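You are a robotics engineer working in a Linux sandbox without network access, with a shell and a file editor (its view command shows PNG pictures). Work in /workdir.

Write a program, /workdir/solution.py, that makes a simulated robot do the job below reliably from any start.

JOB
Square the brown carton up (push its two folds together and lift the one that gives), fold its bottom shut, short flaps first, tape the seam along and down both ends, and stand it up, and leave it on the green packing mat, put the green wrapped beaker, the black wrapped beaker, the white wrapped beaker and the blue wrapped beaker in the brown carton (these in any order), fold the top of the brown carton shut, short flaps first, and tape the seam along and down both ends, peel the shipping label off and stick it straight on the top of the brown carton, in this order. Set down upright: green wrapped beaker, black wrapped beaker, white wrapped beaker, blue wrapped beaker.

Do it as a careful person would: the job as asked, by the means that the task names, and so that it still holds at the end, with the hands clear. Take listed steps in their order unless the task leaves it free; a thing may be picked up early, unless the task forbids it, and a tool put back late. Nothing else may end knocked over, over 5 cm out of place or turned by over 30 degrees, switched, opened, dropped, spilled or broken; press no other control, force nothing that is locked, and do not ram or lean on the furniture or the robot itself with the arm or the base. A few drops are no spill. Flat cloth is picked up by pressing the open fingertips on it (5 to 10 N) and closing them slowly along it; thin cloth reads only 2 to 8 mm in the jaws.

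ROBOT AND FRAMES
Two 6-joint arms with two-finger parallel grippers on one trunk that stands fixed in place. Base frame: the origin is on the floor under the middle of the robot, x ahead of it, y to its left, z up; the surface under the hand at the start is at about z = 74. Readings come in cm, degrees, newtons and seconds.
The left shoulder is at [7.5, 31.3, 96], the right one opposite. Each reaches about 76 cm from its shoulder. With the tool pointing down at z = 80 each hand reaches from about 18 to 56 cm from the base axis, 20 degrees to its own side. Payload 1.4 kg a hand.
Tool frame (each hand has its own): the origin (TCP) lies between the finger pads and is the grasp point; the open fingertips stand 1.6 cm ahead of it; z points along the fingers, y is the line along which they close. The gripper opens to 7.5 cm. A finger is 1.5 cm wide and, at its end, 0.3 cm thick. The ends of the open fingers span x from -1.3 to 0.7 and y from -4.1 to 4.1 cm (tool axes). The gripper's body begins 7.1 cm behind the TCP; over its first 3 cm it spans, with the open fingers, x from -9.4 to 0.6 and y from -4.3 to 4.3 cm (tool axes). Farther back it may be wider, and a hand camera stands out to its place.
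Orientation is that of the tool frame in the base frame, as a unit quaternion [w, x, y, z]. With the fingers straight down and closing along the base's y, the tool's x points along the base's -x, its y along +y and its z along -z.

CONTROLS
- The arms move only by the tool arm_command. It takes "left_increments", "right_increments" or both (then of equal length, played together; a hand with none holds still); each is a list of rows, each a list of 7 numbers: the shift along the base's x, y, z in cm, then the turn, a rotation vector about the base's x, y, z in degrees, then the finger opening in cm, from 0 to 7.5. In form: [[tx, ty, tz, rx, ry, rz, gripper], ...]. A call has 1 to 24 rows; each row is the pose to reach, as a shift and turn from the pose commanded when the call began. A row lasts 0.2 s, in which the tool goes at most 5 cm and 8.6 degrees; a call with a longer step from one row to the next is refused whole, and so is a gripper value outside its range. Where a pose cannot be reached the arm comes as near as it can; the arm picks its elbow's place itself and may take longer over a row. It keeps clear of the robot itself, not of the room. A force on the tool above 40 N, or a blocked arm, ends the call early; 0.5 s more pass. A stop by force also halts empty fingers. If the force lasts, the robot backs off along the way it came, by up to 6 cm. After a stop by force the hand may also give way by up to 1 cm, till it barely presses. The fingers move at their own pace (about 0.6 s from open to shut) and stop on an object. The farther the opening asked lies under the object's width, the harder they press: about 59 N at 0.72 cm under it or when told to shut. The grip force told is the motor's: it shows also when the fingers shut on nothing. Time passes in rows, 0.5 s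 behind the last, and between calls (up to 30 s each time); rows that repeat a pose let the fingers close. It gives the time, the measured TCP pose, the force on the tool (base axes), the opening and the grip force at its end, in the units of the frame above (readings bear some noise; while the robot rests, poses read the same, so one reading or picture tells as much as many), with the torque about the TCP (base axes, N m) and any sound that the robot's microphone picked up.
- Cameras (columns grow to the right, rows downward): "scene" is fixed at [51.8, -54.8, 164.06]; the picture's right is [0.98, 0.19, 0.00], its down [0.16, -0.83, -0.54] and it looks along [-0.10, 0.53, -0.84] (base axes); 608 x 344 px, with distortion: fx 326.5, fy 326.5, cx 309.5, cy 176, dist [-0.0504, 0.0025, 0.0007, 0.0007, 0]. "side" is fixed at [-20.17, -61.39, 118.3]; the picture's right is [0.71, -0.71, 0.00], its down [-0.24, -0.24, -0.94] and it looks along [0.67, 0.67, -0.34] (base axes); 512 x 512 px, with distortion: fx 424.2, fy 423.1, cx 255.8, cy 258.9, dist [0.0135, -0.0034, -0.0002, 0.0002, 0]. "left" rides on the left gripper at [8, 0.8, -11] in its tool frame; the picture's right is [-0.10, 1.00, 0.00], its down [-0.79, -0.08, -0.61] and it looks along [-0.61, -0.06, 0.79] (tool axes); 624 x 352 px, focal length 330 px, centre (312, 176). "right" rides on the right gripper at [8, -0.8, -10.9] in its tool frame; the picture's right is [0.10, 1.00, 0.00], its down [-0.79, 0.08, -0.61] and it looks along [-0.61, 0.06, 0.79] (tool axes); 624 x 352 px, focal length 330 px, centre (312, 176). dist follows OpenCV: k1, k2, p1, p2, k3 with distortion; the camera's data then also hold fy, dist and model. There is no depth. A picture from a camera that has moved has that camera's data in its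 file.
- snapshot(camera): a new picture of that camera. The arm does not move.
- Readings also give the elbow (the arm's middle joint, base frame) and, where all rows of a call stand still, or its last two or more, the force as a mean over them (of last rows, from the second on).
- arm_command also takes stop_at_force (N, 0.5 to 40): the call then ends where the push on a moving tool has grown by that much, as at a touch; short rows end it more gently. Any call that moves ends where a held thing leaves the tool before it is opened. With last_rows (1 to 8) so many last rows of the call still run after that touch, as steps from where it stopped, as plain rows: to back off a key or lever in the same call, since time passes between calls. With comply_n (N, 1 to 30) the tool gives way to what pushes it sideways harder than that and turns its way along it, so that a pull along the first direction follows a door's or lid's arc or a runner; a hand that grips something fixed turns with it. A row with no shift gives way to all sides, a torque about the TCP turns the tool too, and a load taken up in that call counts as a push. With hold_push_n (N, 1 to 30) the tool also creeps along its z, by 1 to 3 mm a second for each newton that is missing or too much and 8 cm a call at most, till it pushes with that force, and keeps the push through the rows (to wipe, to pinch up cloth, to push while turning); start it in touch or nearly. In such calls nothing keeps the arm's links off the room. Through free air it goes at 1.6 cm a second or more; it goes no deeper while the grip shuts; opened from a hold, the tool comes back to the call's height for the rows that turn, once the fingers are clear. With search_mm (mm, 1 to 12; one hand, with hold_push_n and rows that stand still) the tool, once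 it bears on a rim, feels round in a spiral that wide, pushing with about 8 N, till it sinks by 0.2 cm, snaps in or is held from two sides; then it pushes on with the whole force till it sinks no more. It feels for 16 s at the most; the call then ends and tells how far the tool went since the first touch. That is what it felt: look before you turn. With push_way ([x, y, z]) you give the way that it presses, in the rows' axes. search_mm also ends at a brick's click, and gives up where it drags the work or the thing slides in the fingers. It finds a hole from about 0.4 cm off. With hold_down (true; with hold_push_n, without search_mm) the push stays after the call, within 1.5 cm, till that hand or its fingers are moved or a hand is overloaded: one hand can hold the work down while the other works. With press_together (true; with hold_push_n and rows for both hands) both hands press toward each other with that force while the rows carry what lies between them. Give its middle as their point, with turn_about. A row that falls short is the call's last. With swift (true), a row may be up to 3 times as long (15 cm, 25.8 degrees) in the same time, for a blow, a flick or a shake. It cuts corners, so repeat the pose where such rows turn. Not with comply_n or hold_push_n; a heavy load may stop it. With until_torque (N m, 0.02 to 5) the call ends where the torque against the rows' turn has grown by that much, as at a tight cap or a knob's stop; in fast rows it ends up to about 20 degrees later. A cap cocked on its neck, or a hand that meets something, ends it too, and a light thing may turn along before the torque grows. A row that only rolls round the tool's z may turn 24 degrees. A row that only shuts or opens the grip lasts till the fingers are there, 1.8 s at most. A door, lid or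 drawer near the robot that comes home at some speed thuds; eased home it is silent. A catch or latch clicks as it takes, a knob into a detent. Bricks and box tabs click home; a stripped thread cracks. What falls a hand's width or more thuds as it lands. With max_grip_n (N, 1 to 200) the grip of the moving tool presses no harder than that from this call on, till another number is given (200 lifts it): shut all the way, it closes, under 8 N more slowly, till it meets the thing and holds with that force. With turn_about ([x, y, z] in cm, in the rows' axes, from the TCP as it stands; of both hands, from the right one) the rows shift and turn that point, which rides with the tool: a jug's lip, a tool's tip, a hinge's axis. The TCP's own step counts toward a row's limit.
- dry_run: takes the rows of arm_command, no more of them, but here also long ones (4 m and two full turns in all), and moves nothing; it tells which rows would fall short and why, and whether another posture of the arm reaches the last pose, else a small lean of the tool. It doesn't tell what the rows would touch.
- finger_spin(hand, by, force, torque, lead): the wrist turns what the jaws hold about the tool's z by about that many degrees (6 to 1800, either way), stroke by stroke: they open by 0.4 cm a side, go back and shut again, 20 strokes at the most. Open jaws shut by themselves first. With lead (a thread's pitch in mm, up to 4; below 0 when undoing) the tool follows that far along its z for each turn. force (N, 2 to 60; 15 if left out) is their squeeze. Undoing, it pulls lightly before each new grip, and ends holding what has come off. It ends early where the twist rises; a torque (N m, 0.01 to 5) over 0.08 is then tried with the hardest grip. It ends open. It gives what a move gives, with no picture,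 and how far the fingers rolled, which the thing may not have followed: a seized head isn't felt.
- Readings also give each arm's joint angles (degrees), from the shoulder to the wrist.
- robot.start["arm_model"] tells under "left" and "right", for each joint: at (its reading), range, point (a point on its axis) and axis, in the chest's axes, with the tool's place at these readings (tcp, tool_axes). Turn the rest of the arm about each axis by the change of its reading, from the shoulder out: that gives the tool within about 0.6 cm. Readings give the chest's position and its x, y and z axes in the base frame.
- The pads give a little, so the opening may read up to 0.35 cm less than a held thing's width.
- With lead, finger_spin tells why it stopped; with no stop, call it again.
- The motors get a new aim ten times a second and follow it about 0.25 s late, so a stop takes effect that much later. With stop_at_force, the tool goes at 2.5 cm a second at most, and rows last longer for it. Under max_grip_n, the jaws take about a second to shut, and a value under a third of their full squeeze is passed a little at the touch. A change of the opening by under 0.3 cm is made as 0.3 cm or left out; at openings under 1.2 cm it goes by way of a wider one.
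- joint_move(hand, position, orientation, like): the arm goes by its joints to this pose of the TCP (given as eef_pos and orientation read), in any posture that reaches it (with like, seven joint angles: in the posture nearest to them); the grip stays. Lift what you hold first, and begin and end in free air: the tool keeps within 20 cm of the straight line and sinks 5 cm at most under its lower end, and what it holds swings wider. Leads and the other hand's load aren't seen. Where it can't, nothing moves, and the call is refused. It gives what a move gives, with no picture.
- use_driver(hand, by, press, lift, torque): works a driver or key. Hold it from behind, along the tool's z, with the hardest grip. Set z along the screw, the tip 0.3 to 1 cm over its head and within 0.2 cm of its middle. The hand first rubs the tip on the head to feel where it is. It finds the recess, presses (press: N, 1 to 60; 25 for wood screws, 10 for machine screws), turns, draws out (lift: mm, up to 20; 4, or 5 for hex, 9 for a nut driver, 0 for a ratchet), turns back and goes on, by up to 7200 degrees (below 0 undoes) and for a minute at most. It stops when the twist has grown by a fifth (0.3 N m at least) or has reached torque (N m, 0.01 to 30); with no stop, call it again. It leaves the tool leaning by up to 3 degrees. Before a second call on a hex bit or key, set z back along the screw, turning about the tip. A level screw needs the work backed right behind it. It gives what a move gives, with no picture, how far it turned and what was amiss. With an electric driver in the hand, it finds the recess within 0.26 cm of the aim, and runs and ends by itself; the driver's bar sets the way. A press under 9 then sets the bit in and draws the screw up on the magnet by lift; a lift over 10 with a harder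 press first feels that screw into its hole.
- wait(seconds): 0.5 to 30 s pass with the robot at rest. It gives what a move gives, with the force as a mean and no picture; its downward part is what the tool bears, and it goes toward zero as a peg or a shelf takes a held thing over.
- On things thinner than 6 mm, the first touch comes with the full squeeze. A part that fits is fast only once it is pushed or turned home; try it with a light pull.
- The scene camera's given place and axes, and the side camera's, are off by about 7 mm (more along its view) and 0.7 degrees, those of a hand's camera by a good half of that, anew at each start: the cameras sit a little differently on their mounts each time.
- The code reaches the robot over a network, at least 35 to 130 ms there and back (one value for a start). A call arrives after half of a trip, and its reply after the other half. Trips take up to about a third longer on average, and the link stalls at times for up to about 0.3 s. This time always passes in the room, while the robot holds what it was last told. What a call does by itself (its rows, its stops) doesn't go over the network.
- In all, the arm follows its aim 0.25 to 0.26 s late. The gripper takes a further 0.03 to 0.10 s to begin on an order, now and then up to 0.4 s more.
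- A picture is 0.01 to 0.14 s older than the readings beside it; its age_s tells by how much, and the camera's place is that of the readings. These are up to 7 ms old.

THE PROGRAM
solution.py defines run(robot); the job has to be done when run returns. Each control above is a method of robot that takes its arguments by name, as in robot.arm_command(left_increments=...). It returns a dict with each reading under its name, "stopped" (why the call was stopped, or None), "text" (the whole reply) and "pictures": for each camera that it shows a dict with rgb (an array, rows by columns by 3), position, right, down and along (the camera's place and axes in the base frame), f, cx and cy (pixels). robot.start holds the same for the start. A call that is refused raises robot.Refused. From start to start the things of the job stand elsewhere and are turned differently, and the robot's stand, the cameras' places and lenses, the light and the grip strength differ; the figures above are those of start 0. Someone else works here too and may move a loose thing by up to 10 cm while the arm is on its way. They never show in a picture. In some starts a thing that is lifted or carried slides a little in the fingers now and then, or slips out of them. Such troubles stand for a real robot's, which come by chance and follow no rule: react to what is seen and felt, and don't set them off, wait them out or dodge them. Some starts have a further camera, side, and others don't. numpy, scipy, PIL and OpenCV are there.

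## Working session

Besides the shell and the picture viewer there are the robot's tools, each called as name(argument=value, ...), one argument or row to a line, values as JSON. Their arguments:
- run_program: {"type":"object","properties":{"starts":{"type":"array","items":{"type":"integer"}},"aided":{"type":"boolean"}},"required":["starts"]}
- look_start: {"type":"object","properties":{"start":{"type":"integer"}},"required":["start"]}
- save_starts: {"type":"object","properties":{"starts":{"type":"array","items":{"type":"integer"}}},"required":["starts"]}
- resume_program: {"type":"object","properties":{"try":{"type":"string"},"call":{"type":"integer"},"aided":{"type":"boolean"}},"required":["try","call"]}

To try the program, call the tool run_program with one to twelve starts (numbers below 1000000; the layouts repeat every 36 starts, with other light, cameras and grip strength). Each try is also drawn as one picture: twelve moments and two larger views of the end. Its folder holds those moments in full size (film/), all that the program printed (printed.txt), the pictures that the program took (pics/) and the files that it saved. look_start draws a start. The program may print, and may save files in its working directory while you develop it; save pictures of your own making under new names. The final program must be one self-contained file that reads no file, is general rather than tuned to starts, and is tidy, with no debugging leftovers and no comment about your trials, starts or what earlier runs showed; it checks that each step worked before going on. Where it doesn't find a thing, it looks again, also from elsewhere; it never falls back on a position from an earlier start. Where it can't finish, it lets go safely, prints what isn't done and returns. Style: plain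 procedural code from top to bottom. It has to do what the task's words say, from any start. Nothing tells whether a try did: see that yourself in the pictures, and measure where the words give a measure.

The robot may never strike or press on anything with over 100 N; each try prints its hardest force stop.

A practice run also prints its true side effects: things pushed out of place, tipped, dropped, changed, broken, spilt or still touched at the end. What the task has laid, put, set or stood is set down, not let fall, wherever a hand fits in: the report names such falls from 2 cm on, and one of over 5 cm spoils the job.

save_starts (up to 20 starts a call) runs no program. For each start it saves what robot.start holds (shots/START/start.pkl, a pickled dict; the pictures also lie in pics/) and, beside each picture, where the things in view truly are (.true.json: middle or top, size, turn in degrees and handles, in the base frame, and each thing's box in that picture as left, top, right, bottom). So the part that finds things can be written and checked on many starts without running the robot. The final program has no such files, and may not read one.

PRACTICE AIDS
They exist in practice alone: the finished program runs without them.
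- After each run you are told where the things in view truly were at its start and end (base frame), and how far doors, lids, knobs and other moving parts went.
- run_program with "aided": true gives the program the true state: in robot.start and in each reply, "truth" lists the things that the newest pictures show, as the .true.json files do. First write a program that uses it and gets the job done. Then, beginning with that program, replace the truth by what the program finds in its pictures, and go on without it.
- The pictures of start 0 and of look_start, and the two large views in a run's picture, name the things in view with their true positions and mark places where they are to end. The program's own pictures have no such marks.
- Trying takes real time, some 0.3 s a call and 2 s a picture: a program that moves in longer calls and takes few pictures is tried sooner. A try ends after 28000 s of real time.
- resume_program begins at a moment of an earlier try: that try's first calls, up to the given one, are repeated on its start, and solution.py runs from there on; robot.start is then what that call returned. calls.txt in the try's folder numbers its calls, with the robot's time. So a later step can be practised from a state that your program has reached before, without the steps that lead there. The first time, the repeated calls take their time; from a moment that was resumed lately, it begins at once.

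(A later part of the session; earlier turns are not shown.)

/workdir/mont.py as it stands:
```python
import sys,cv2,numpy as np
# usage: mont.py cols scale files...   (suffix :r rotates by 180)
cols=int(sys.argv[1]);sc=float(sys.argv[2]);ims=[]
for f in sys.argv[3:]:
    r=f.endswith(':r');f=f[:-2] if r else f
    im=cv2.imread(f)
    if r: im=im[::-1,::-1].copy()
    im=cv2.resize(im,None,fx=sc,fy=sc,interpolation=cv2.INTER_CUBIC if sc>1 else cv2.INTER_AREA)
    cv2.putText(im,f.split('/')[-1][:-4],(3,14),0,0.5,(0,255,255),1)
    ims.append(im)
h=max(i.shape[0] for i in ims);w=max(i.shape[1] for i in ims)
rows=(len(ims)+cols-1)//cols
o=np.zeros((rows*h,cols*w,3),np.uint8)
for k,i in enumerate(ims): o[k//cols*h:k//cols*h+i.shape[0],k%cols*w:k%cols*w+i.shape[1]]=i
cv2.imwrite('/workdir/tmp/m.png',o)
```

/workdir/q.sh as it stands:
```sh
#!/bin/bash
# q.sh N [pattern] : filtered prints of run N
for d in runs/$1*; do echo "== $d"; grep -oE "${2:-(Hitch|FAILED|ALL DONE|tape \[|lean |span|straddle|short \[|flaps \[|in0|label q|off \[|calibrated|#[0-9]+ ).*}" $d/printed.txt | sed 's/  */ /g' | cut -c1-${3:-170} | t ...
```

run_program(
  starts=[9,22,6,3,5,7,8,10,11,12],
  aided=true,
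)

```text
start 9: the program ran to its end; ended at 1536 s after 695 calls; force stops 0; side effects: none; picture: runs/093_start9/film.png
truly, at the start (base frame, cm): brown carton middle [43.1, -10.0, 74.4], turned -110.0 degrees; green packing mat top [42.5, -10.0, 74.2], turned -90.0 degrees; green wrapped beaker middle [35.2, 23.1, 77.6], turned 169.0 degrees; brown carton inside top [39.0, -8.5, 82.0], turned -110.0 degrees; black wrapped beaker middle [43.5, 27.8, 77.6], turned -73.0 degrees; white wrapped beaker middle [49.6, 18.8, 77.6], turned -16.0 degrees; blue wrapped beaker middle [38.8, 38.7, 77.6], turned 112.0 degrees; shipping label middle [58.3, 26.2, 81.5], turned -85.0 degrees; brown carton front bottom flap middle [34.8, -7.0, 74.4], turned to 0.0 degrees (shut 90.0, open 0.0); brown carton left bottom flap middle [36.4, -3.8, 75.0], turned to 0.0 degrees (shut 90.0, open 0.0); brown carton back bottom flap middle [29.6, -21.0, 75.3], turned to 0.0 degrees (shut 90.0, open 0.0); brown carton left wall middle [44.4, -6.7, 75.0], turned to 2.0 degrees (shut 90.0, open 0.0); brown carton back wall middle [38.0, -24.1, 75.3], turned to 178.0 degrees (shut 90.0, open 0.0); brown carton right wall middle [36.7, -27.4, 74.6], turned to 2.0 degrees (shut 90.0, open 0.0); brown carton left top flap middle [52.3, -9.7, 75.0], turned to 0.0 degrees (shut 90.0, open 0.0); brown carton front top flap middle [51.5, -13.1, 74.4], turned to 0.0 degrees (shut 90.0, open 0.0)
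truly, at the end (base frame, cm): brown carton middle [51.7, -11.3, 79.4], turned -86.0 degrees; green packing mat top [42.5, -10.0, 74.2], turned -90.0 degrees; green wrapped beaker middle [48.1, -18.7, 78.5], turned 128.0 degrees; brown carton inside top [44.1, -11.8, 75.0], turned -86.0 degrees; black wrapped beaker middle [47.5, -12.0, 78.1], turned -85.0 degrees; white wrapped beaker middle [41.1, -19.4, 78.5], turned -74.0 degrees; blue wrapped beaker middle [40.5, -12.6, 78.1], turned 24.0 degrees; shipping label middle [47.1, -12.6, 84.7], turned -176.0 degrees; brown carton right top flap middle [44.5, -19.4, 84.1], turned to 89.9 degrees (shut 90.0, open 0.0); red tape gun middle [48.5, -46.8, 76.9], turned 21.0 degrees; brown carton right wall middle [44.8, -23.2, 79.4], turned to 88.1 degrees (shut 90.0, open 0.0); brown carton back top flap middle [40.2, -12.6, 84.5], turned to 90.2 degrees (shut 90.0, open 0.0); brown carton back wall middle [36.4, -12.8, 79.4], turned to 91.9 degrees (shut 90.0, open 0.0); brown carton front top flap middle [47.9, -11.6, 84.5], turned to 90.0 degrees (shut 90.0, open 0.0); label feeder middle [60.9, 26.4, 77.7], turned -85.0 degrees; brown carton back bottom flap middle [40.2, -12.6, 74.4], turned to 90.0 degrees (shut 90.0, open 0.0)
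truly, parts that move: brown carton front bottom flap turns from 90 (shut) to 0 (open) degrees: 0 at the start, 0 to 90.3 on the way, 90 at the end; brown carton left bottom flap turns from 90 (shut) to 0 (open) degrees: 0 at the start, 0 to 143.8 on the way, 89.7 at the end; brown carton back bottom flap turns from 90 (shut) to 0 (open) degrees: 0 at the start, 0 to 90.3 on the way, 90 at the end; brown carton left wall turns from 90 (shut) to 0 (open) degrees: 2 at the start, 2 to 92.5 on the way, 88.1 at the end; brown carton back wall turns from 90 (shut) to 0 (open) degrees: 178 at the start, 45 to 178 on the way, 91.9 at the end; brown carton right wall turns from 90 (shut) to 0 (open) degrees: 2 at the start, 2 to 135 on the way, 88.1 at the end; brown carton left top flap turns from 90 (shut) to 0 (open) degrees: 0 at the start, 0 to 143.8 on the way, 89.9 at the end; brown carton front top flap turns from 90 (shut) to 0 (open) degrees: 0 at the start, -3.6 to 90.3 on the way, 90 at the end

start 22: the program ran to its end; ended at 1475 s after 674 calls; force stops 0; side effects: none; picture: runs/093_start22/film.png
truly, at the start (base frame, cm): brown carton middle [42.1, -13.4, 74.4], turned -95.0 degrees; green packing mat top [47.5, -15.0, 74.2], turned -90.0 degrees; green wrapped beaker middle [42.1, 15.0, 77.6], turned -116.0 degrees; brown carton inside top [37.7, -13.0, 82.0], turned -95.0 degrees; black wrapped beaker middle [32.9, 21.0, 77.6], turned 136.0 degrees; white wrapped beaker middle [53.4, 33.6, 77.6], turned 82.0 degrees; blue wrapped beaker middle [45.7, 35.3, 77.6], turned 173.0 degrees; shipping label middle [56.6, 20.0, 81.5], turned -87.0 degrees; brown carton left bottom flap middle [34.0, -9.1, 75.0], turned to 0.0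 degrees (shut 90.0, open 0.0); brown carton front bottom flap middle [33.3, -12.6, 74.4], turned to 0.0 degrees (shut 90.0, open 0.0); brown carton left wall middle [42.4, -9.9, 75.0], turned to 2.0 degrees (shut 90.0, open 0.0); brown carton back bottom flap middle [32.0, -27.5, 75.3], turned to 0.0 degrees (shut 90.0, open 0.0); brown carton left top flap middle [50.9, -10.6, 75.0], turned to 0.0 degrees (shut 90.0, open 0.0); brown carton front top flap middle [51.0, -14.2, 74.4], turned to 0.0 degrees (shut 90.0, open 0.0); brown carton right bottom flap middle [32.1, -31.1, 74.6], turned to -0.0 degrees (shut 90.0, open 0.0); brown carton back wall middle [40.8, -28.3, 75.3], turned to 178.0 degrees (shut 90.0, open 0.0)
truly, at the end (base frame, cm): brown carton middle [50.9, -11.0, 79.4], turned -87.0 degrees; green packing mat top [47.5, -15.0, 74.2], turned -90.0 degrees; green wrapped beaker middle [46.9, -18.4, 78.5], turned -154.0 degrees; brown carton inside top [43.2, -11.5, 75.0], turned -87.0 degrees; black wrapped beaker middle [39.9, -19.0, 78.5], turned 98.0 degrees; white wrapped beaker middle [39.3, -12.3, 78.1], turned 9.0 degrees; blue wrapped beaker middle [46.6, -12.3, 78.1], turned 100.0 degrees; shipping label middle [46.5, -12.5, 84.7], turned -177.0 degrees; brown carton right top flap middle [43.5, -19.1, 84.1], turned to 89.9 degrees (shut 90.0, open 0.0); brown carton right wall middle [43.9, -22.9, 79.4], turned to 87.5 degrees (shut 90.0, open 0.0); red tape gun middle [51.2, -48.4, 76.9], turned 21.0 degrees; brown carton back top flap middle [39.4, -12.3, 84.5], turned to 90.2 degrees (shut 90.0, open 0.0); brown carton back wall middle [35.6, -12.5, 79.4], turned to 92.5 degrees (shut 90.0, open 0.0); brown carton right bottom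 flap middle [43.5, -19.1, 74.7], turned to 89.7 degrees (shut 90.0, open 0.0); brown carton front top flap middle [47.1, -11.2, 84.5], turned to 90.2 degrees (shut 90.0, open 0.0); brown carton back bottom flap middle [39.4, -12.3, 74.4], turned to 90.0 degrees (shut 90.0, open 0.0)
truly, parts that move: brown carton left bottom flap turns from 90 (shut) to 0 (open) degrees: 0 at the start, 0 to 143.9 on the way, 89.7 at the end; brown carton front bottom flap turns from 90 (shut) to 0 (open) degrees: 0 at the start, 0 to 90.3 on the way, 90 at the end; brown carton left wall turns from 90 (shut) to 0 (open) degrees: 2 at the start, 2 to 93.2 on the way, 87.5 at the end; brown carton back bottom flap turns from 90 (shut) to 0 (open) degrees: 0 at the start, 0 to 90.3 on the way, 90 at the end; brown carton left top flap turns from 90 (shut) to 0 (open) degrees: 0 at the start, 0 to 143.3 on the way, 89.9 at the end; brown carton front top flap turns from 90 (shut) to 0 (open) degrees: 0 at the start, -3.3 to 90.3 on the way, 90.2 at the end; brown carton right bottom flap turns from 90 (shut) to 0 (open) degrees: -0 at the start, -0 to 143.1 on the way, 89.7 at the end; brown carton back wall turns from 90 (shut) to 0 (open) degrees: 178 at the start, 45 to 178 on the way, 92.5 at the end

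start 6: the program ran to its end; ended at 1562 s after 706 calls; force stops 0; side effects: none; picture: runs/093_start6/film.png
truly, at the start (base frame, cm): brown carton middle [52.3, -4.0, 74.4], turned -106.0 degrees; green packing mat top [47.5, -10.0, 74.2], turned -90.0 degrees; green wrapped beaker middle [37.5, 19.4, 77.6], turned -106.0 degrees; brown carton inside top [48.0, -2.8, 82.0], turned -106.0 degrees; black wrapped beaker middle [34.5, 35.3, 77.6], turned -174.0 degrees; white wrapped beaker middle [36.4, 27.1, 77.6], turned 94.0 degrees; blue wrapped beaker middle [31.3, 0.5, 77.7], turned 20.0 degrees; shipping label middle [55.4, 23.6, 81.5], turned -58.0 degrees; brown carton back bottom flap middle [39.7, -16.1, 75.3], turned to 0.0 degrees (shut 90.0, open 0.0); brown carton right bottom flap middle [39.2, -19.6, 74.6], turned to -0.0 degrees (shut 90.0, open 0.0); brown carton front bottom flap middle [43.7, -1.6, 74.4], turned to 0.0 degrees (shut 90.0, open 0.0); brown carton left bottom flap middle [45.1, 1.7, 75.0], turned to 0.0 degrees (shut 90.0, open 0.0); label feeder middle [57.6, 24.9, 77.7], turned -58.0 degrees; brown carton back wall middle [48.3, -18.4, 75.3], turned to 178.0 degrees (shut 90.0, open 0.0); brown carton left wall middle [53.2, -0.6, 75.0], turned to 2.0 degrees (shut 90.0, open 0.0); brown carton back top flap middle [56.9, -20.8, 75.3], turned to 0.0 degrees (shut 90.0, open 0.0)
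truly, at the end (base frame, cm): brown carton middle [51.7, -11.2, 79.4], turned -86.0 degrees; green packing mat top [47.5, -10.0, 74.2], turned -90.0 degrees; green wrapped beaker middle [47.9, -18.3, 78.5], turned -120.0 degrees; brown carton inside top [44.0, -11.7, 75.0], turned -86.0 degrees; black wrapped beaker middle [40.8, -12.5, 78.1], turned 94.0 degrees; white wrapped beaker middle [40.9, -19.3, 78.5], turned 53.0 degrees; blue wrapped beaker middle [47.4, -11.7, 78.1], turned 17.0 degrees; shipping label middle [47.3, -12.3, 84.7], turned -176.0 degrees; brown carton right top flap middle [44.4, -19.3, 84.1], turned to 89.9 degrees (shut 90.0, open 0.0); brown carton right wall middle [44.7, -23.1, 79.4], turned to 88.4 degrees (shut 90.0, open 0.0); brown carton back top flap middle [40.2, -12.4, 84.5], turned to 90.2 degrees (shut 90.0, open 0.0); red tape gun middle [55.0, -47.3, 76.9], turned -7.0 degrees; brown carton back wall middle [36.3, -12.7, 79.4], turned to 91.6 degrees (shut 90.0, open 0.0); brown carton right bottom flap middle [44.4, -19.3, 74.7], turned to 89.7 degrees (shut 90.0, open 0.0); brown carton front top flap middle [47.8, -11.5, 84.5], turned to 90.2 degrees (shut 90.0, open 0.0); label feeder middle [57.7, 24.9, 77.7], turned -58.0 degrees
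truly, parts that move: brown carton back bottom flap turns from 90 (shut) to 0 (open) degrees: 0 at the start, -1.4 to 90.3 on the way, 90 at the end; brown carton right bottom flap turns from 90 (shut) to 0 (open) degrees: -0 at the start, -0 to 142.8 on the way, 89.7 at the end; brown carton front bottom flap turns from 90 (shut) to 0 (open) degrees: 0 at the start, -1.4 to 90.3 on the way, 90 at the end; brown carton left bottom flap turns from 90 (shut) to 0 (open) degrees: 0 at the start, 0 to 145.1 on the way, 89.7 at the end; brown carton back wall turns from 90 (shut) to 0 (open) degrees: 178 at the start, 45 to 178 on the way, 91.6 at the end; brown carton left wall turns from 90 (shut) to 0 (open) degrees: 2 at the start, 2 to 92.5 on the way, 88.4 at the end; brown carton back top flap turns from 90 (shut) to 0 (open) degrees: 0 at the start, 0 to 90.3 on the way, 90.2 at the end; brown carton left top flap turns from 90 (shut) to 0 (open) degrees: 0 at the start, 0 to 143.6 on the way, 89.9 at the end

start 3: the program ran to its end; ended at 1627 s after 725 calls; force stops 0; side effects: none; picture: runs/093_start3/film.png
truly, at the start (base frame, cm): brown carton middle [50.2, -14.9, 74.4], turned -115.0 degrees; green packing mat top [47.5, -15.0, 74.2], turned -90.0 degrees; green wrapped beaker middle [40.5, 13.4, 77.6], turned 52.0 degrees; brown carton inside top [46.1, -13.1, 82.0], turned -115.0 degrees; black wrapped beaker middle [44.2, 22.7, 77.6], turned 87.0 degrees; white wrapped beaker middle [49.3, 31.6, 77.6], turned 42.0 degrees; blue wrapped beaker middle [57.0, 21.1, 77.6], turned -56.0 degrees; shipping label middle [67.4, 17.4, 81.5], turned -74.0 degrees; brown carton front bottom flap middle [42.1, -11.2, 74.4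], turned to 0.0 degrees (shut 90.0, open 0.0); brown carton left bottom flap middle [44.0, -8.2, 75.0], turned to 0.0 degrees (shut 90.0, open 0.0); brown carton back bottom flap middle [35.8, -24.8, 75.3], turned to 0.0 degrees (shut 90.0, open 0.0); brown carton right bottom flap middle [34.7, -28.1, 74.6], turned to -0.0 degrees (shut 90.0, open 0.0); brown carton left wall middle [51.7, -11.8, 75.0], turned to 2.0 degrees (shut 90.0, open 0.0); brown carton back wall middle [43.9, -28.5, 75.3], turned to 178.0 degrees (shut 90.0, open 0.0); brown carton right wall middle [42.4, -31.7, 74.6], turned to 2.0 degrees (shut 90.0, open 0.0); brown carton left top flap middle [59.4, -15.3, 75.0], turned to 0.0 degrees (shut 90.0, open 0.0)
truly, at the end (base frame, cm): brown carton middle [51.8, -10.9, 79.4], turned -87.0 degrees; green packing mat top [47.5, -15.0, 74.2], turned -90.0 degrees; green wrapped beaker middle [48.0, -18.1, 78.5], turned -44.0 degrees; brown carton inside top [44.1, -11.3, 75.0], turned -87.0 degrees; black wrapped beaker middle [40.8, -18.8, 78.5], turned 29.0 degrees; white wrapped beaker middle [40.8, -12.3, 78.1], turned -17.0 degrees; blue wrapped beaker middle [47.5, -11.5, 78.1], turned -110.0 degrees; shipping label middle [47.1, -12.6, 84.7], turned -177.0 degrees; brown carton right top flap middle [44.3, -19.0, 84.1], turned to 89.9 degrees (shut 90.0, open 0.0); brown carton right wall middle [44.6, -22.8, 79.4], turned to 87.4 degrees (shut 90.0, open 0.0); red tape gun middle [49.3, -50.0, 76.9], turned 4.0 degrees; brown carton back top flap middle [40.3, -12.1, 84.5], turned to 90.2 degrees (shut 90.0, open 0.0); brown carton back wall middle [36.5, -12.3, 79.4], turned to 92.6 degrees (shut 90.0, open 0.0); brown carton right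 bottom flap middle [44.3, -19.0, 74.7], turned to 89.7 degrees (shut 90.0, open 0.0); brown carton front top flap middle [48.0, -11.1, 84.5], turned to 90.0 degrees (shut 90.0, open 0.0); brown carton back bottom flap middle [40.3, -12.1, 74.4], turned to 90.0 degrees (shut 90.0, open 0.0)
truly, parts that move: brown carton front bottom flap turns from 90 (shut) to 0 (open) degrees: 0 at the start, -1.3 to 90.3 on the way, 90 at the end; brown carton left bottom flap turns from 90 (shut) to 0 (open) degrees: 0 at the start, 0 to 145.1 on the way, 89.7 at the end; brown carton back bottom flap turns from 90 (shut) to 0 (open) degrees: 0 at the start, -1.5 to 90.3 on the way, 90 at the end; brown carton right bottom flap turns from 90 (shut) to 0 (open) degrees: -0 at the start, -0 to 142.6 on the way, 89.7 at the end; brown carton left wall turns from 90 (shut) to 0 (open) degrees: 2 at the start, 2 to 132.7 on the way, 87.4 at the end; brown carton back wall turns from 90 (shut) to 0 (open) degrees: 178 at the start, 45 to 178 on the way, 92.6 at the end; brown carton right wall turns from 90 (shut) to 0 (open) degrees: 2 at the start, 2 to 135 on the way, 87.4 at the end; brown carton left top flap turns from 90 (shut) to 0 (open) degrees: 0 at the start, 0 to 144.4 on the way, 89.9 at the end

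start 5: the program ran to its end; ended at 1562 s after 699 calls; force stops 0; side effects: none; picture: runs/093_start5/film.png
truly, at the start (base frame, cm): brown carton middle [50.1, -8.3, 74.4], turned -84.0 degrees; green packing mat top [52.5, -15.0, 74.2], turned -90.0 degrees; green wrapped beaker middle [44.1, 25.3, 77.6], turned -24.0 degrees; brown carton inside top [45.7, -8.8, 82.0], turned -84.0 degrees; black wrapped beaker middle [44.0, 33.2, 77.6], turned -178.0 degrees; white wrapped beaker middle [45.1, 9.6, 77.6], turned 160.0 degrees; blue wrapped beaker middle [53.1, 23.8, 77.6], turned -93.0 degrees; shipping label middle [71.1, 18.4, 81.5], turned -63.0 degrees; brown carton left bottom flap middle [41.3, -5.7, 75.0], turned to 0.0 degrees (shut 90.0, open 0.0); brown carton front bottom flap middle [41.3, -9.2, 74.4], turned to 0.0 degrees (shut 90.0, open 0.0); brown carton back bottom flap middle [42.8, -24.1, 75.3], turned to 0.0 degrees (shut 90.0, open 0.0); brown carton left wall middle [49.7, -4.8, 75.0], turned to 2.0 degrees (shut 90.0, open 0.0); brown carton back wall middle [51.7, -23.2, 75.3], turned to 178.0 degrees (shut 90.0, open 0.0); brown carton left top flap middle [58.2, -3.9, 75.0], turned to 0.0 degrees (shut 90.0, open 0.0); brown carton front top flap middle [58.9, -7.4, 74.4], turned to 0.0 degrees (shut 90.0, open 0.0); brown carton back top flap middle [60.5, -22.3, 75.3], turned to 0.0 degrees (shut 90.0, open 0.0)
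truly, at the end (base frame, cm): brown carton middle [55.6, -10.6, 79.4], turned -87.0 degrees; green packing mat top [52.5, -15.0, 74.2], turned -90.0 degrees; green wrapped beaker middle [44.9, -18.1, 78.5], turned -48.0 degrees; brown carton inside top [48.0, -11.0, 75.0], turned -87.0 degrees; black wrapped beaker middle [44.5, -11.4, 78.1], turned 98.0 degrees; white wrapped beaker middle [51.9, -18.3, 78.5], turned 128.0 degrees; blue wrapped beaker middle [51.4, -11.5, 78.2], turned -128.0 degrees; shipping label middle [51.0, -11.8, 84.7], turned -177.0 degrees; brown carton right top flap middle [48.3, -18.7, 84.1], turned to 89.9 degrees (shut 90.0, open 0.0); brown carton right wall middle [48.6, -22.5, 79.4], turned to 87.6 degrees (shut 90.0, open 0.0); brown carton back top flap middle [44.2, -11.8, 84.5], turned to 90.2 degrees (shut 90.0, open 0.0); red tape gun middle [56.6, -52.7, 76.9], turned 8.0 degrees; brown carton back wall middle [40.3, -12.0, 79.4], turned to 92.4 degrees (shut 90.0, open 0.0); brown carton front top flap middle [51.8, -10.8, 84.5], turned to 90.0 degrees (shut 90.0, open 0.0); brown carton back bottom flap middle [44.2, -11.8, 74.4], turned to 90.0 degrees (shut 90.0, open 0.0)
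truly, parts that move: brown carton left bottom flap turns from 90 (shut) to 0 (open) degrees: 0 at the start, 0 to 144.2 on the way, 89.7 at the end; brown carton front bottom flap turns from 90 (shut) to 0 (open) degrees: 0 at the start, -1.3 to 90.3 on the way, 90 at the end; brown carton back bottom flap turns from 90 (shut) to 0 (open) degrees: 0 at the start, -1.3 to 90.3 on the way, 90 at the end; brown carton left wall turns from 90 (shut) to 0 (open) degrees: 2 at the start, 2 to 135 on the way, 87.6 at the end; brown carton back wall turns from 90 (shut) to 0 (open) degrees: 178 at the start, 45 to 178 on the way, 92.4 at the end; brown carton left top flap turns from 90 (shut) to 0 (open) degrees: 0 at the start, 0 to 143.3 on the way, 89.9 at the end; brown carton front top flap turns from 90 (shut) to 0 (open) degrees: 0 at the start, -7.2 to 90.3 on the way, 90 at the end; brown carton back top flap turns from 90 (shut) to 0 (open) degrees: 0 at the start, 0 to 90.3 on the way, 90.2 at the end

start 7: the program ran to its end; ended at 1568 s after 718 calls; force stops 0; side effects: none; picture: runs/093_start7/film.png
truly, at the start (base frame, cm): brown carton middle [47.2, -3.1, 74.4], turned -66.0 degrees; green packing mat top [47.5, -5.0, 74.2], turned -90.0 degrees; green wrapped beaker middle [50.9, 31.4, 77.6], turned 153.0 degrees; brown carton inside top [43.1, -4.9, 82.0], turned -66.0 degrees; black wrapped beaker middle [53.1, 40.5, 77.6], turned -32.0 degrees; white wrapped beaker middle [41.6, 24.2, 77.6], turned -18.0 degrees; blue wrapped beaker middle [39.6, 34.3, 77.6], turned -143.0 degrees; shipping label middle [66.1, 28.9, 81.5], turned -89.0 degrees; brown carton left bottom flap middle [38.0, -3.4, 75.0], turned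 to 0.0 degrees (shut 90.0, open 0.0); brown carton front bottom flap middle [39.1, -6.7, 74.4], turned to 0.0 degrees (shut 90.0, open 0.0); brown carton left wall middle [45.8, 0.1, 75.0], turned to 2.0 degrees (shut 90.0, open 0.0); brown carton back bottom flap middle [45.3, -20.4, 75.3], turned to 0.0 degrees (shut 90.0, open 0.0); brown carton left top flap middle [53.5, 3.6, 75.0], turned to 0.0 degrees (shut 90.0, open 0.0); brown carton front top flap middle [55.3, 0.6, 74.4], turned to 0.0 degrees (shut 90.0, open 0.0); brown carton back wall middle [53.4, -16.7, 75.3], turned to 178.0 degrees (shut 90.0, open 0.0); brown carton back top flap middle [61.5, -13.1, 75.3], turned to 0.0 degrees (shut 90.0, open 0.0)
truly, at the end (base frame, cm): brown carton middle [50.7, -10.0, 79.4], turned -86.0 degrees; green packing mat top [47.5, -5.0, 74.2], turned -90.0 degrees; green wrapped beaker middle [46.8, -10.5, 78.1], turned 64.0 degrees; brown carton inside top [43.0, -10.6, 75.0], turned -86.0 degrees; black wrapped beaker middle [39.7, -11.0, 78.2], turned -120.0 degrees; white wrapped beaker middle [47.4, -17.0, 78.5], turned -56.0 degrees; blue wrapped beaker middle [40.2, -17.8, 78.5], turned 134.0 degrees; shipping label middle [45.9, -11.5, 84.7], turned -176.0 degrees; brown carton right top flap middle [43.4, -18.2, 84.1], turned to 89.9 degrees (shut 90.0, open 0.0); brown carton right wall middle [43.8, -22.0, 79.4], turned to 87.6 degrees (shut 90.0, open 0.0); brown carton back top flap middle [39.2, -11.5, 84.5], turned to 90.2 degrees (shut 90.0, open 0.0); brown carton back wall middle [35.4, -11.7, 79.4], turned to 92.4 degrees (shut 90.0, open 0.0); brown carton front top flap middle [46.9, -10.3, 84.5], turned to 90.2 degrees (shut 90.0,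 open 0.0); red tape gun middle [60.7, -40.4, 76.9], turned 18.0 degrees; brown carton back bottom flap middle [39.2, -11.5, 74.4], turned to 90.0 degrees (shut 90.0, open 0.0); brown carton left top flap middle [42.7, -3.5, 84.1], turned to 89.9 degrees (shut 90.0, open 0.0)
truly, parts that move: brown carton left bottom flap turns from 90 (shut) to 0 (open) degrees: 0 at the start, 0 to 144.7 on the way, 89.7 at the end; brown carton front bottom flap turns from 90 (shut) to 0 (open) degrees: 0 at the start, -1.4 to 90.3 on the way, 90 at the end; brown carton left wall turns from 90 (shut) to 0 (open) degrees: 2 at the start, 2 to 92.5 on the way, 87.6 at the end; brown carton back bottom flap turns from 90 (shut) to 0 (open) degrees: 0 at the start, -1.4 to 90.3 on the way, 90 at the end; brown carton left top flap turns from 90 (shut) to 0 (open) degrees: 0 at the start, 0 to 143.4 on the way, 89.9 at the end; brown carton front top flap turns from 90 (shut) to 0 (open) degrees: 0 at the start, -6.6 to 90.3 on the way, 90.2 at the end; brown carton back wall turns from 90 (shut) to 0 (open) degrees: 178 at the start, 45 to 178 on the way, 92.4 at the end; brown carton back top flap turns from 90 (shut) to 0 (open) degrees: 0 at the start, 0 to 90.3 on the way, 90.2 at the end

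start 8: the program ran to its end; ended at 654 s after 305 calls; force stops 0; side effects: none; picture: runs/093_start8/film.png
truly, at the start (base frame, cm): brown carton middle [48.2, -15.0, 74.4], turned -42.0 degrees; green packing mat top [47.5, -15.0, 74.2], turned -90.0 degrees; green wrapped beaker middle [32.7, 10.2, 77.6], turned -57.0 degrees; brown carton inside top [45.2, -18.3, 82.0], turned -42.0 degrees; black wrapped beaker middle [35.6, 19.8, 77.6], turned -54.0 degrees; white wrapped beaker middle [44.7, 16.7, 77.6], turned 94.0 degrees; blue wrapped beaker middle [35.8, 29.5, 77.6], turned 102.0 degrees; shipping label middle [57.6, 24.0, 81.5], turned -96.0 degrees; brown carton left bottom flap middle [39.9, -18.9, 75.0], turned to 0.0 degrees (shut 90.0, open 0.0); brown carton left wall middle [45.6, -12.6, 75.0], turned to 2.0 degrees (shut 90.0, open 0.0); brown carton front bottom flap middle [42.2, -21.5, 74.4], turned to 0.0 degrees (shut 90.0, open 0.0); brown carton left top flap middle [51.3, -6.3, 75.0], turned to 0.0 degrees (shut 90.0, open 0.0); label feeder middle [60.2, 23.7, 77.7], turned -96.0 degrees; brown carton front top flap middle [54.2, -8.4, 74.4], turned to 0.0 degrees (shut 90.0, open 0.0); brown carton back bottom flap middle [53.3, -31.6, 75.3], turned to 0.0 degrees (shut 90.0, open 0.0); brown carton back wall middle [59.3, -25.1, 75.3], turned to 178.0 degrees (shut 90.0, open 0.0)
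truly, at the end (base frame, cm): brown carton middle [38.5, -14.8, 86.8], turned -39.0 degrees; green packing mat top [47.5, -15.0, 74.2], turned -90.0 degrees; green wrapped beaker middle [46.5, 25.9, 77.6], turned -26.0 degrees; brown carton inside top [43.3, -8.8, 91.3], turned -39.0 degrees; black wrapped beaker middle [35.6, 19.8, 77.6], turned -54.0 degrees; white wrapped beaker middle [44.7, 16.7, 77.6], turned 94.0 degrees; blue wrapped beaker middle [35.8, 29.5, 77.6], turned 102.0 degrees; shipping label middle [57.6, 24.0, 81.5], turned -96.0 degrees; brown carton front bottom flap middle [40.5, -12.4, 94.2], turned to 53.2 degrees (shut 90.0, open 0.0); brown carton left bottom flap middle [37.8, -4.5, 91.6], turned to 88.9 degrees (shut 90.0, open 0.0); brown carton right bottom flap middle [49.4, -13.6, 91.6], turned to 89.0 degrees (shut 90.0, open 0.0); brown carton front top flap middle [38.6, -14.8, 78.0], turned to 1.2 degrees (shut 90.0, open 0.0); brown carton left wall middle [34.9, -2.0, 86.8], turned to 87.4 degrees (shut 90.0, open 0.0); brown carton back bottom flap middle [46.8, -5.7, 94.2], turned to 53.2 degrees (shut 90.0, open 0.0); brown carton right wall middle [52.3, -16.1, 86.8], turned to 87.4 degrees (shut 90.0, open 0.0); brown carton left top flap middle [34.9, -2.1, 78.4], turned to 0.7 degrees (shut 90.0, open 0.0)
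truly, parts that move: brown carton left bottom flap turns from 90 (shut) to 0 (open) degrees: 0 at the start, 0 to 144.6 on the way, 88.9 at the end; brown carton left wall turns from 90 (shut) to 0 (open) degrees: 2 at the start, 2 to 135 on the way, 87.4 at the end; brown carton front bottom flap turns from 90 (shut) to 0 (open) degrees: 0 at the start, 0 to 90.3 on the way, 53.2 at the end; brown carton left top flap turns from 90 (shut) to 0 (open) degrees: 0 at the start, 0 to 0.7 on the way, 0.7 at the end; brown carton front top flap turns from 90 (shut) to 0 (open) degrees: 0 at the start, -2.3 to 3.1 on the way, 1.2 at the end; brown carton back bottom flap turns from 90 (shut) to 0 (open) degrees: 0 at the start, 0 to 90.3 on the way, 53.2 at the end; brown carton back wall turns from 90 (shut) to 0 (open) degrees: 178 at the start, 45 to 178 on the way, 92.6 at the end; brown carton back top flap turns from 90 (shut) to 0 (open) degrees: 0 at the start, 0 to 1.2 on the way, 1.2 at the end

start 10: the program ran to its end; ended at 1338 s after 653 calls; force stops 0; side effects: none; picture: runs/093_start10/film.png
truly, at the start (base frame, cm): brown carton middle [46.5, -19.3, 74.4], turned -84.0 degrees; green packing mat top [52.5, -20.0, 74.2], turned -90.0 degrees; green wrapped beaker middle [50.4, 13.9, 77.6], turned 158.0 degrees; brown carton inside top [42.0, -19.8, 82.0], turned -84.0 degrees; black wrapped beaker middle [50.0, 24.5, 77.6], turned 165.0 degrees; white wrapped beaker middle [39.7, 12.4, 77.6], turned 118.0 degrees; blue wrapped beaker middle [35.4, 22.2, 77.6], turned 136.0 degrees; shipping label middle [71.6, 14.2, 81.5], turned -102.0 degrees; brown carton left bottom flap middle [37.7, -16.7, 75.0], turned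 to 0.0 degrees (shut 90.0, open 0.0); brown carton front bottom flap middle [37.6, -20.3, 74.4], turned to 0.0 degrees (shut 90.0, open 0.0); brown carton left wall middle [46.1, -15.8, 75.0], turned to 2.0 degrees (shut 90.0, open 0.0); brown carton back bottom flap middle [39.2, -35.2, 75.3], turned to 0.0 degrees (shut 90.0, open 0.0); brown carton left top flap middle [54.6, -15.0, 75.0], turned to 0.0 degrees (shut 90.0, open 0.0); brown carton front top flap middle [55.3, -18.4, 74.4], turned to 0.0 degrees (shut 90.0, open 0.0); brown carton back wall middle [48.0, -34.2, 75.3], turned to 178.0 degrees (shut 90.0, open 0.0); brown carton right bottom flap middle [40.0, -38.6, 74.6], turned to -0.0 degrees (shut 90.0, open 0.0)
truly, at the end (base frame, cm): brown carton middle [54.1, -20.6, 79.4], turned -94.0 degrees; green packing mat top [52.5, -20.0, 74.2], turned -90.0 degrees; green wrapped beaker middle [42.0, -26.8, 78.5], turned 113.0 degrees; brown carton inside top [46.4, -20.0, 75.0], turned -94.0 degrees; black wrapped beaker middle [42.5, -20.1, 78.1], turned 105.0 degrees; white wrapped beaker middle [49.5, -27.0, 78.5], turned 82.0 degrees; blue wrapped beaker middle [49.2, -20.7, 78.1], turned 81.0 degrees; shipping label middle [71.6, 14.2, 81.5], turned -102.0 degrees; brown carton back top flap middle [39.0, -20.1, 88.3], turned to 4.3 degrees (shut 90.0, open 0.0); brown carton right top flap middle [45.6, -31.4, 87.9], turned to 1.5 degrees (shut 90.0, open 0.0); brown carton back wall middle [38.7, -20.0, 79.4], turned to 92.6 degrees (shut 90.0, open 0.0); brown carton left top flap middle [47.2, -9.2, 87.9], turned to 1.4 degrees (shut 90.0, open 0.0); brown carton right wall middle [45.5, -31.5, 79.4], turned to 87.4 degrees (shut 90.0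, open 0.0); brown carton front top flap middle [54.1, -20.6, 88.3], turned to 0.4 degrees (shut 90.0, open 0.0); brown carton back bottom flap middle [42.5, -20.3, 74.4], turned to 90.0 degrees (shut 90.0, open 0.0); brown carton left wall middle [47.2, -9.2, 79.4], turned to 87.4 degrees (shut 90.0, open 0.0)
truly, parts that move: brown carton left bottom flap turns from 90 (shut) to 0 (open) degrees: 0 at the start, 0 to 143.7 on the way, 89.7 at the end; brown carton front bottom flap turns from 90 (shut) to 0 (open) degrees: 0 at the start, -3.1 to 90.3 on the way, 90.2 at the end; brown carton left wall turns from 90 (shut) to 0 (open) degrees: 2 at the start, 2 to 92.5 on the way, 87.4 at the end; brown carton back bottom flap turns from 90 (shut) to 0 (open) degrees: 0 at the start, -7 to 90.3 on the way, 90 at the end; brown carton left top flap turns from 90 (shut) to 0 (open) degrees: 0 at the start, 0 to 2.5 on the way, 1.4 at the end; brown carton front top flap turns from 90 (shut) to 0 (open) degrees: 0 at the start, -1.8 to 3.3 on the way, 0.4 at the end; brown carton back wall turns from 90 (shut) to 0 (open) degrees: 178 at the start, 45 to 178 on the way, 92.6 at the end; brown carton right bottom flap turns from 90 (shut) to 0 (open) degrees: -0 at the start, -0 to 143.3 on the way, 89.8 at the end

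start 11: the program ran to its end; ended at 1930 s after 868 calls; force stops 0; side effects: none; picture: runs/093_start11/film.png
truly, at the start (base frame, cm): brown carton middle [52.1, -24.0, 74.4], turned -91.0 degrees; green packing mat top [52.5, -25.0, 74.2], turned -90.0 degrees; green wrapped beaker middle [40.5, 19.4, 77.6], turned 64.0 degrees; brown carton inside top [47.7, -23.9, 82.0], turned -91.0 degrees; black wrapped beaker middle [57.0, 22.2, 77.6], turned -153.0 degrees; white wrapped beaker middle [69.8, -2.9, 77.7], turned -122.0 degrees; blue wrapped beaker middle [46.5, 9.4, 77.6], turned -26.0 degrees; shipping label middle [62.3, 12.1, 81.5], turned -119.0 degrees; brown carton left bottom flap middle [43.7, -20.4, 75.0], turned to 0.0 degrees (shut 90.0, open 0.0); brown carton front bottom flap middle [43.3, -23.9, 74.4], turned to 0.0 degrees (shut 90.0, open 0.0); brown carton left wall middle [52.2, -20.4, 75.0], turned to 2.0 degrees (shut 90.0, open 0.0); brown carton back bottom flap middle [43.1, -38.9, 75.3], turned to 0.0 degrees (shut 90.0, open 0.0); brown carton right bottom flap middle [43.5, -42.4, 74.6], turned to -0.0 degrees (shut 90.0, open 0.0); brown carton back wall middle [52.0, -38.9, 75.3], turned to 178.0 degrees (shut 90.0, open 0.0); brown carton left top flap middle [60.7, -20.5, 75.0], turned to 0.0 degrees (shut 90.0, open 0.0); brown carton front top flap middle [61.0, -24.0, 74.4], turned to 0.0 degrees (shut 90.0, open 0.0)
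truly, at the end (base frame, cm): brown carton middle [56.1, -17.3, 79.4], turned -84.0 degrees; green packing mat top [52.5, -25.0, 74.2], turned -90.0 degrees; green wrapped beaker middle [45.4, -25.5, 78.5], turned 16.0 degrees; brown carton inside top [48.5, -18.1, 75.0], turned -84.0 degrees; black wrapped beaker middle [51.7, -17.8, 78.2], turned 164.0 degrees; white wrapped beaker middle [44.7, -18.6, 78.1], turned -161.0 degrees; blue wrapped beaker middle [52.3, -24.6, 78.5], turned -45.0 degrees; shipping label middle [51.5, -18.2, 84.7], turned -175.0 degrees; brown carton right top flap middle [49.2, -25.3, 84.1], turned to 89.7 degrees (shut 90.0, open 0.0); brown carton right wall middle [49.5, -29.1, 79.4], turned to 90.4 degrees (shut 90.0, open 0.0); brown carton back top flap middle [44.6, -18.3, 84.5], turned to 90.0 degrees (shut 90.0, open 0.0); brown carton back wall middle [40.8, -18.7, 79.4], turned to 89.6 degrees (shut 90.0, open 0.0); brown carton front top flap middle [52.3, -17.7, 84.5], turned to 89.7 degrees (shut 90.0, open 0.0); brown carton right bottom flap middle [49.2, -25.3, 74.7], turned to 89.7 degrees (shut 90.0, open 0.0); brown carton back bottom flap middle [44.6, -18.3, 74.4], turned to 90.0 degrees (shut 90.0, open 0.0); brown carton left top flap middle [47.7, -10.7, 84.1], turned to 89.7 degrees (shut 90.0, open 0.0)
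truly, parts that move: brown carton left bottom flap turns from 90 (shut) to 0 (open) degrees: 0 at the start, 0 to 143.3 on the way, 89.7 at the end; brown carton front bottom flap turns from 90 (shut) to 0 (open) degrees: 0 at the start, 0 to 90.3 on the way, 90 at the end; brown carton left wall turns from 90 (shut) to 0 (open) degrees: 2 at the start, 2 to 92.5 on the way, 90.4 at the end; brown carton back bottom flap turns from 90 (shut) to 0 (open) degrees: 0 at the start, 0 to 90.3 on the way, 90 at the end; brown carton right bottom flap turns from 90 (shut) to 0 (open) degrees: -0 at the start, -0 to 143 on the way, 89.7 at the end; brown carton back wall turns from 90 (shut) to 0 (open) degrees: 178 at the start, 45 to 178 on the way, 89.6 at the end; brown carton left top flap turns from 90 (shut) to 0 (open) degrees: 0 at the start, 0 to 144.8 on the way, 89.7 at the end; brown carton front top flap turns from 90 (shut) to 0 (open) degrees: 0 at the start, -2.1 to 90.3 on the way, 89.7 at the end

start 12: the program ran to its end; ended at 1568 s after 710 calls; force stops 0; side effects: none; picture: runs/093_start12/film.png
truly, at the start (base frame, cm): brown carton middle [41.4, -20.5, 74.4], turned -17.0 degrees; green packing mat top [42.5, -20.0, 74.2], turned -90.0 degrees; green wrapped beaker middle [31.8, 15.2, 77.6], turned -163.0 degrees; brown carton inside top [40.1, -24.8, 82.0], turned -17.0 degrees; black wrapped beaker middle [41.4, 15.3, 77.6], turned 43.0 degrees; white wrapped beaker middle [56.2, 2.6, 77.7], turned -27.0 degrees; blue wrapped beaker middle [37.9, 4.5, 77.6], turned 42.0 degrees; shipping label middle [57.4, 16.4, 81.5], turned -87.0 degrees; brown carton left wall middle [38.0, -19.5, 75.0], turned to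 2.0 degrees (shut 90.0, open 0.0); brown carton left bottom flap middle [35.5, -27.6, 75.0], turned to 0.0 degrees (shut 90.0, open 0.0); brown carton front bottom flap middle [38.8, -29.0, 74.4], turned to 0.0 degrees (shut 90.0, open 0.0); brown carton left top flap middle [40.5, -11.4, 75.0], turned to 0.0 degrees (shut 90.0, open 0.0); brown carton front top flap middle [44.0, -12.0, 74.4], turned to 0.0 degrees (shut 90.0, open 0.0); brown carton back wall middle [55.7, -24.9, 75.3], turned to 178.0 degrees (shut 90.0, open 0.0); brown carton back bottom flap middle [53.1, -33.4, 75.3], turned to 0.0 degrees (shut 90.0, open 0.0); brown carton back top flap middle [58.3, -16.4, 75.3], turned to 0.0 degrees (shut 90.0, open 0.0)
truly, at the end (base frame, cm): brown carton middle [49.9, -12.2, 79.4], turned -86.0 degrees; green packing mat top [42.5, -20.0, 74.2], turned -90.0 degrees; green wrapped beaker middle [46.2, -19.5, 78.5], turned 162.0 degrees; brown carton inside top [42.2, -12.8, 75.0], turned -86.0 degrees; black wrapped beaker middle [39.0, -20.2, 78.5], turned -14.0 degrees; white wrapped beaker middle [38.4, -13.6, 78.1], turned -73.0 degrees; blue wrapped beaker middle [45.8, -13.0, 78.2], turned 11.0 degrees; shipping label middle [45.4, -13.5, 84.7], turned -177.0 degrees; brown carton right top flap middle [42.7, -20.3, 84.1], turned to 89.9 degrees (shut 90.0, open 0.0); brown carton right wall middle [43.1, -24.1, 79.4], turned to 88.4 degrees (shut 90.0, open 0.0); red tape gun middle [42.4, -57.2, 76.9], turned 26.0 degrees; brown carton back top flap middle [38.4, -13.5, 84.5], turned to 90.2 degrees (shut 90.0, open 0.0); brown carton back wall middle [34.6, -13.8, 79.4], turned to 91.6 degrees (shut 90.0, open 0.0); brown carton right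 bottom flap middle [42.7, -20.3, 74.7], turned to 89.7 degrees (shut 90.0, open 0.0); brown carton front top flap middle [46.1, -12.5, 84.5], turned to 90.2 degrees (shut 90.0, open 0.0); brown carton back bottom flap middle [38.4, -13.5, 74.4], turned to 90.0 degrees (shut 90.0, open 0.0)
truly, parts that move: brown carton left wall turns from 90 (shut) to 0 (open) degrees: 2 at the start, 2 to 92.6 on the way, 88.4 at the end; brown carton left bottom flap turns from 90 (shut) to 0 (open) degrees: 0 at the start, 0 to 144.6 on the way, 89.7 at the end; brown carton front bottom flap turns from 90 (shut) to 0 (open) degrees: 0 at the start, 0 to 90.3 on the way, 90 at the end; brown carton left top flap turns from 90 (shut) to 0 (open) degrees: 0 at the start, 0 to 143.7 on the way, 89.9 at the end; brown carton front top flap turns from 90 (shut) to 0 (open) degrees: 0 at the start, -3.7 to 90.3 on the way, 90.2 at the end; brown carton back wall turns from 90 (shut) to 0 (open) degrees: 178 at the start, 45 to 178 on the way, 91.6 at the end; brown carton back bottom flap turns from 90 (shut) to 0 (open) degrees: 0 at the start, 0 to 90.3 on the way, 90 at the end; brown carton back top flap turns from 90 (shut) to 0 (open) degrees: 0 at the start, -0.1 to 90.3 on the way, 90.2 at the end
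```

```bash
cd /workdir; ./q.sh 093 '(Hitch|FAILED|ALL DONE|label q|SHORT|stopped|left the|held).*' 130 | cut -c1-1400
```

```text
== runs/093_start10
held [0.2 0.1] 1 slide0.2 #277:r #279:r #281:rr #284:rr #285:rr #288:r #289:r #291:snap bottom shut[46.1 -13.4] h53 s0 q0.48 e[-0.;Hitch: the fingers missed the white beaker;Hitch: a short flap did not go down;Hitch: a short flap did not go down;Hitch: a short flap did not go down;FAILED Failed('the short flaps do not stay down') [('fold_top', 1882)];
== runs/093_start11
held [ 0.8 -0.6] 0 slide0.6 #409:rr #412:r #413:rr #416:rr #417:rr #420:r #421:r #423:snap bottom shut[46.2 -17.2] h48 s0 q0.51 e[;Hitch: the carton has been moved;Hitch: the white beaker has been moved;held [ 0.7 -0.7] 0 slide0.6 #779:r #782:r #783:r #786:rrr #787:rr #790:r #791:r #792:snapr #796:snap shut[45.0 -17.6] h46 s0 q0.60;label q0.86 [3.1 -0.6 10.5] 90;ALL DONE t=1930;
== runs/093_start12
held [-1.5 -0.1] -1 slide0.6 #284:r #287:r #288:rr #291:rrr #292:rrr #295:r #296:r #298:snap bottom shut[43.6 -13.0] h50 s0 q0.50 ;Hitch: the carton has been moved;Hitch: the white beaker has been moved;held [-1.7 -0.1] 0 slide0.6 #621:r #624:r #625:rr #628:rrr #629:rr #632:r #633:r #634:snaprsnapr #638:snap shut[43.3 -13.2] h45 s0;label q0.87 [3.2 -0.5 10.6] 89;ALL DONE t=1568;
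== runs/093_start22
held [-0.2 0.1] 1 slide0.6 #256:r #259:r #260:r #263:rr #264:rr #267:r #268:r #270:snap bottom shut[43.8 -9.0] h49 s0 q0.48 e[0.3 ;held [-0.6 -0. ] 0 slide0.2 #585:rr #588:r #589:r #592:rrr #593:rr #596:r #597:r #598:snaprsnapr #602:snap shut[43.0 -9.5] h45 s0 ;label q0.90 [3.2 -0.8 10.5] 90;ALL DONE t=1475;
== runs/093_start3
held [0.5 0.1] 1 slide0.2 #295:r #298:r #299:r #302:rrr #303:rr #306:r #307:r #309:snap bottom shut[43.3 -9.4] h49 s0 q0.47 e[-0.6;Hitch: the fingers missed the blue beaker;held [0.2 0.2] 0 slide0.2 #636:r #639:r #640:rr #643:rr #644:rr #647:r #648:r #649:snaprsnapr #653:snap shut[43.1 -9.6] h44 s0 q0.;label q0.84 [3.0 -1.2 10.5] 90;ALL DONE t=1627;
== runs/093_start5
held [0.4 0.3] 1 slide0.2 #280:r #283:r #284:r #287:rrr #288:rrr #291:r #292:r #294:snap bottom shut[46.1 -9.4] h50 s0 q0.47 e[-0.;Hitch: the carton has been moved;held [0.1 0.3] 0 slide0.4 #610:r #613:r #614:r #617:rr #618:rr #621:r #622:r #623:snapr #627:snap shut[46.0 -10.1] h43 s0 q0.59 e[;label q0.85 [3.0 -0.7 10.5] 90;ALL DONE t=1562;
== runs/093_start6
held [ 0.3 -0.3] 0 slide0.4 #268:r #271:r #272:r #275:rr #276:rr #279:r #280:r #282:snap bottom shut[43.5 -8.3] h51 s0 q0.51 e[-0.;stopped in row 4 (right hand): the held thing left the tool; the commanded pose is now the measured one;Hitch: the black beaker slipped out;held [ 0.1 -0.3] 0 slide0.0 #617:r #620:r #621:r #624:rr #625:rrr #628:r #629:r #630:snaprsnapr #634:snap shut[42.9 -9.4] h46 s0 q;label q0.86 [3.3 -0.6 10.5] 90;ALL DONE t=1562;
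== runs/093_start7
held [-0.5 0.3] 1 slide0.6 #300:r #303:r #304:r #307:rrr #308:rr #311:r #312:r #314:snap bottom shut[43.0 -9.1] h51 s0 q0.51 e[0.5;held [-0.8 0.5] 0 slide0.4 #628:r #631:r #632:rr #635:rr #636:rr #639:r #640:rsnapr #642:snap shut[43.0 -9.5] h46 s0 q0.60 e[0.8 -;label q0.84 [2.8 -0.8 10.5] 89;ALL DONE t=1568;
== runs/093_start8
held [-0.1 -0.2] 1 #286 heard: thud / stopped in row 13 (right hand): the held thing left the tool; the commanded pose is now the ;Hitch: the tape gun slipped out;FAILED Failed('the tape gun is not to be seen as it should be') [('tape_bottom', 1838), ('seal', 1816), ('ready_gun', 1795), ('bri;
== runs/093_start9
held [ 0.5 -0.4] 1 slide0.6 #244:r #246:r #247:r #248:r #251:rr #252:rrrr #255:r #256:r #258:snap bottom shut[43.7 -8.6] h49 s0 q0;Hitch: the black beaker has been moved;Hitch: the black beaker has been moved;held [ 0.4 -0.2] 0 slide0.8 #606:r #609:r #610:rr #613:rr #614:rr #615:r #617:r #618:r #619:snapr #623:snap shut[43.4 -9.5] h44 s0;label q0.90 [3.0 -0.8 10.5] 90;ALL DONE t=1536;
```

```bash
cd /workdir && sed 's/  */ /g' runs/093_start10/printed.txt | tail -22 | cut -c1-260; echo; sed 's/  */ /g' runs/093_start8/printed.txt | tail -6 | cut -c1-400; ls runs/093_start8/pics | tail -12; tail -24 runs/093_start8/calls.txt | cut -c1-150
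```

```text
lean 70 82 [-12, -12, -12, -12]
 on its side[45.5 -16.1] h0 s0 q0.45 e[-0.2 0.0] dh-0 th87 
lean 70 82 [-12, -12, -12, -12]
 top open[45.0 -16.3] h-1 s0 q0.43 e[-0.3 -0.1] dh0 th87 
 top open[45.3 -20.6] h0 s0 q0.43 e[-0.3 -0.0] dh1 th87 
[s5 364] Hitch: the fingers missed the white beaker
seat [-0.2 -0. -0.3] 0.88
seat [-0.2 -0. -0.3] 0.88
seat [-0.5 -0. -0.2] 0.81
seat [-0.2 0. -0.1] 0.83
 top open[45.8 -20.7] h1 s0 q0.43 e[0.2 -0.1] dh1 th87 
[s6 509] short [-150, -20]
Hitch: a short flap did not go down
 top open[45.7 -20.6] h-1 s0 q0.42 e[-0.0 -0.1] dh1 th87 
short [-155, -12]
Hitch: a short flap did not go down
 top open[46.5 -20.6] h-1 s0 q0.45 e[0.4 -0.2] dh2 th87 
short [-150, 8]
Hitch: a short flap did not go down
 top open[46.5 -20.6] h-3 s0 q0.44 e[0.1 -0.2] dh1 th87 
FAILED Failed('the short flaps do not stay down') [('fold_top', 1882)]
 

held [-0.1 -0.2] 1 #286 heard: thud / stopped in row 13 (right hand): the held thing left the tool; the commanded pose is now the measured one
Hitch: the tape gun slipped out
 bottom shut[43.6 -8.8] h51 s0 q0.45 e[0.0 0.3] dh0 th87 
 tape 1.00 0.99 1.00 1.03
FAILED Failed('the tape gun is not to be seen as it should be') [('tape_bottom', 1838), ('seal', 1816), ('ready_gun', 1795), ('bring_gun', 1781), ('find_gun', 1033)]
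 
331_right.json
331_right.png
332_scene.json
332_scene.png
334_right.json
334_right.png
335_scene.json
335_scene.png
337_right.json
337_right.png
338_scene.json
338_scene.png
282 609.2 s arm_command
283 612.0 s arm_command
284 615.4 s arm_command
285 618.8 s arm_command
286 622.4 s arm_command
287 624.2 s arm_command
288 626.6 s arm_command
289 627.4 s joint_move
290 628.2 s joint_move
291 632.6 s arm_command
292 636.9 s arm_command
293 637.0 s snapshot
294 641.3 s arm_command
295 641.4 s snapshot
296 641.5 s snapshot
297 646.1 s arm_command
298 646.2 s snapshot
299 646.3 s snapshot
300 649.4 s arm_command
301 649.5 s snapshot
302 649.6 s snapshot
303 653.4 s arm_command
304 653.5 s snapshot
305 653.5 s snapshot
```

```bash
cd /workdir && python3 mont.py 2 1 runs/093_start8/pics/331_right.png runs/093_start8/pics/332_scene.png runs/093_start8/pics/337_right.png $(ls runs/093_start10/pics/*scene.png | tail -2 | head -1) && ls runs/093_start10/film
```

```text
00_0s.png
01_98s.png
02_290s.png
03_435s.png
04_576s.png
05_751s.png
06_882s.png
07_963s.png
08_1090s.png
09_1191s.png
10_1338s.png
11_1338s.png
```

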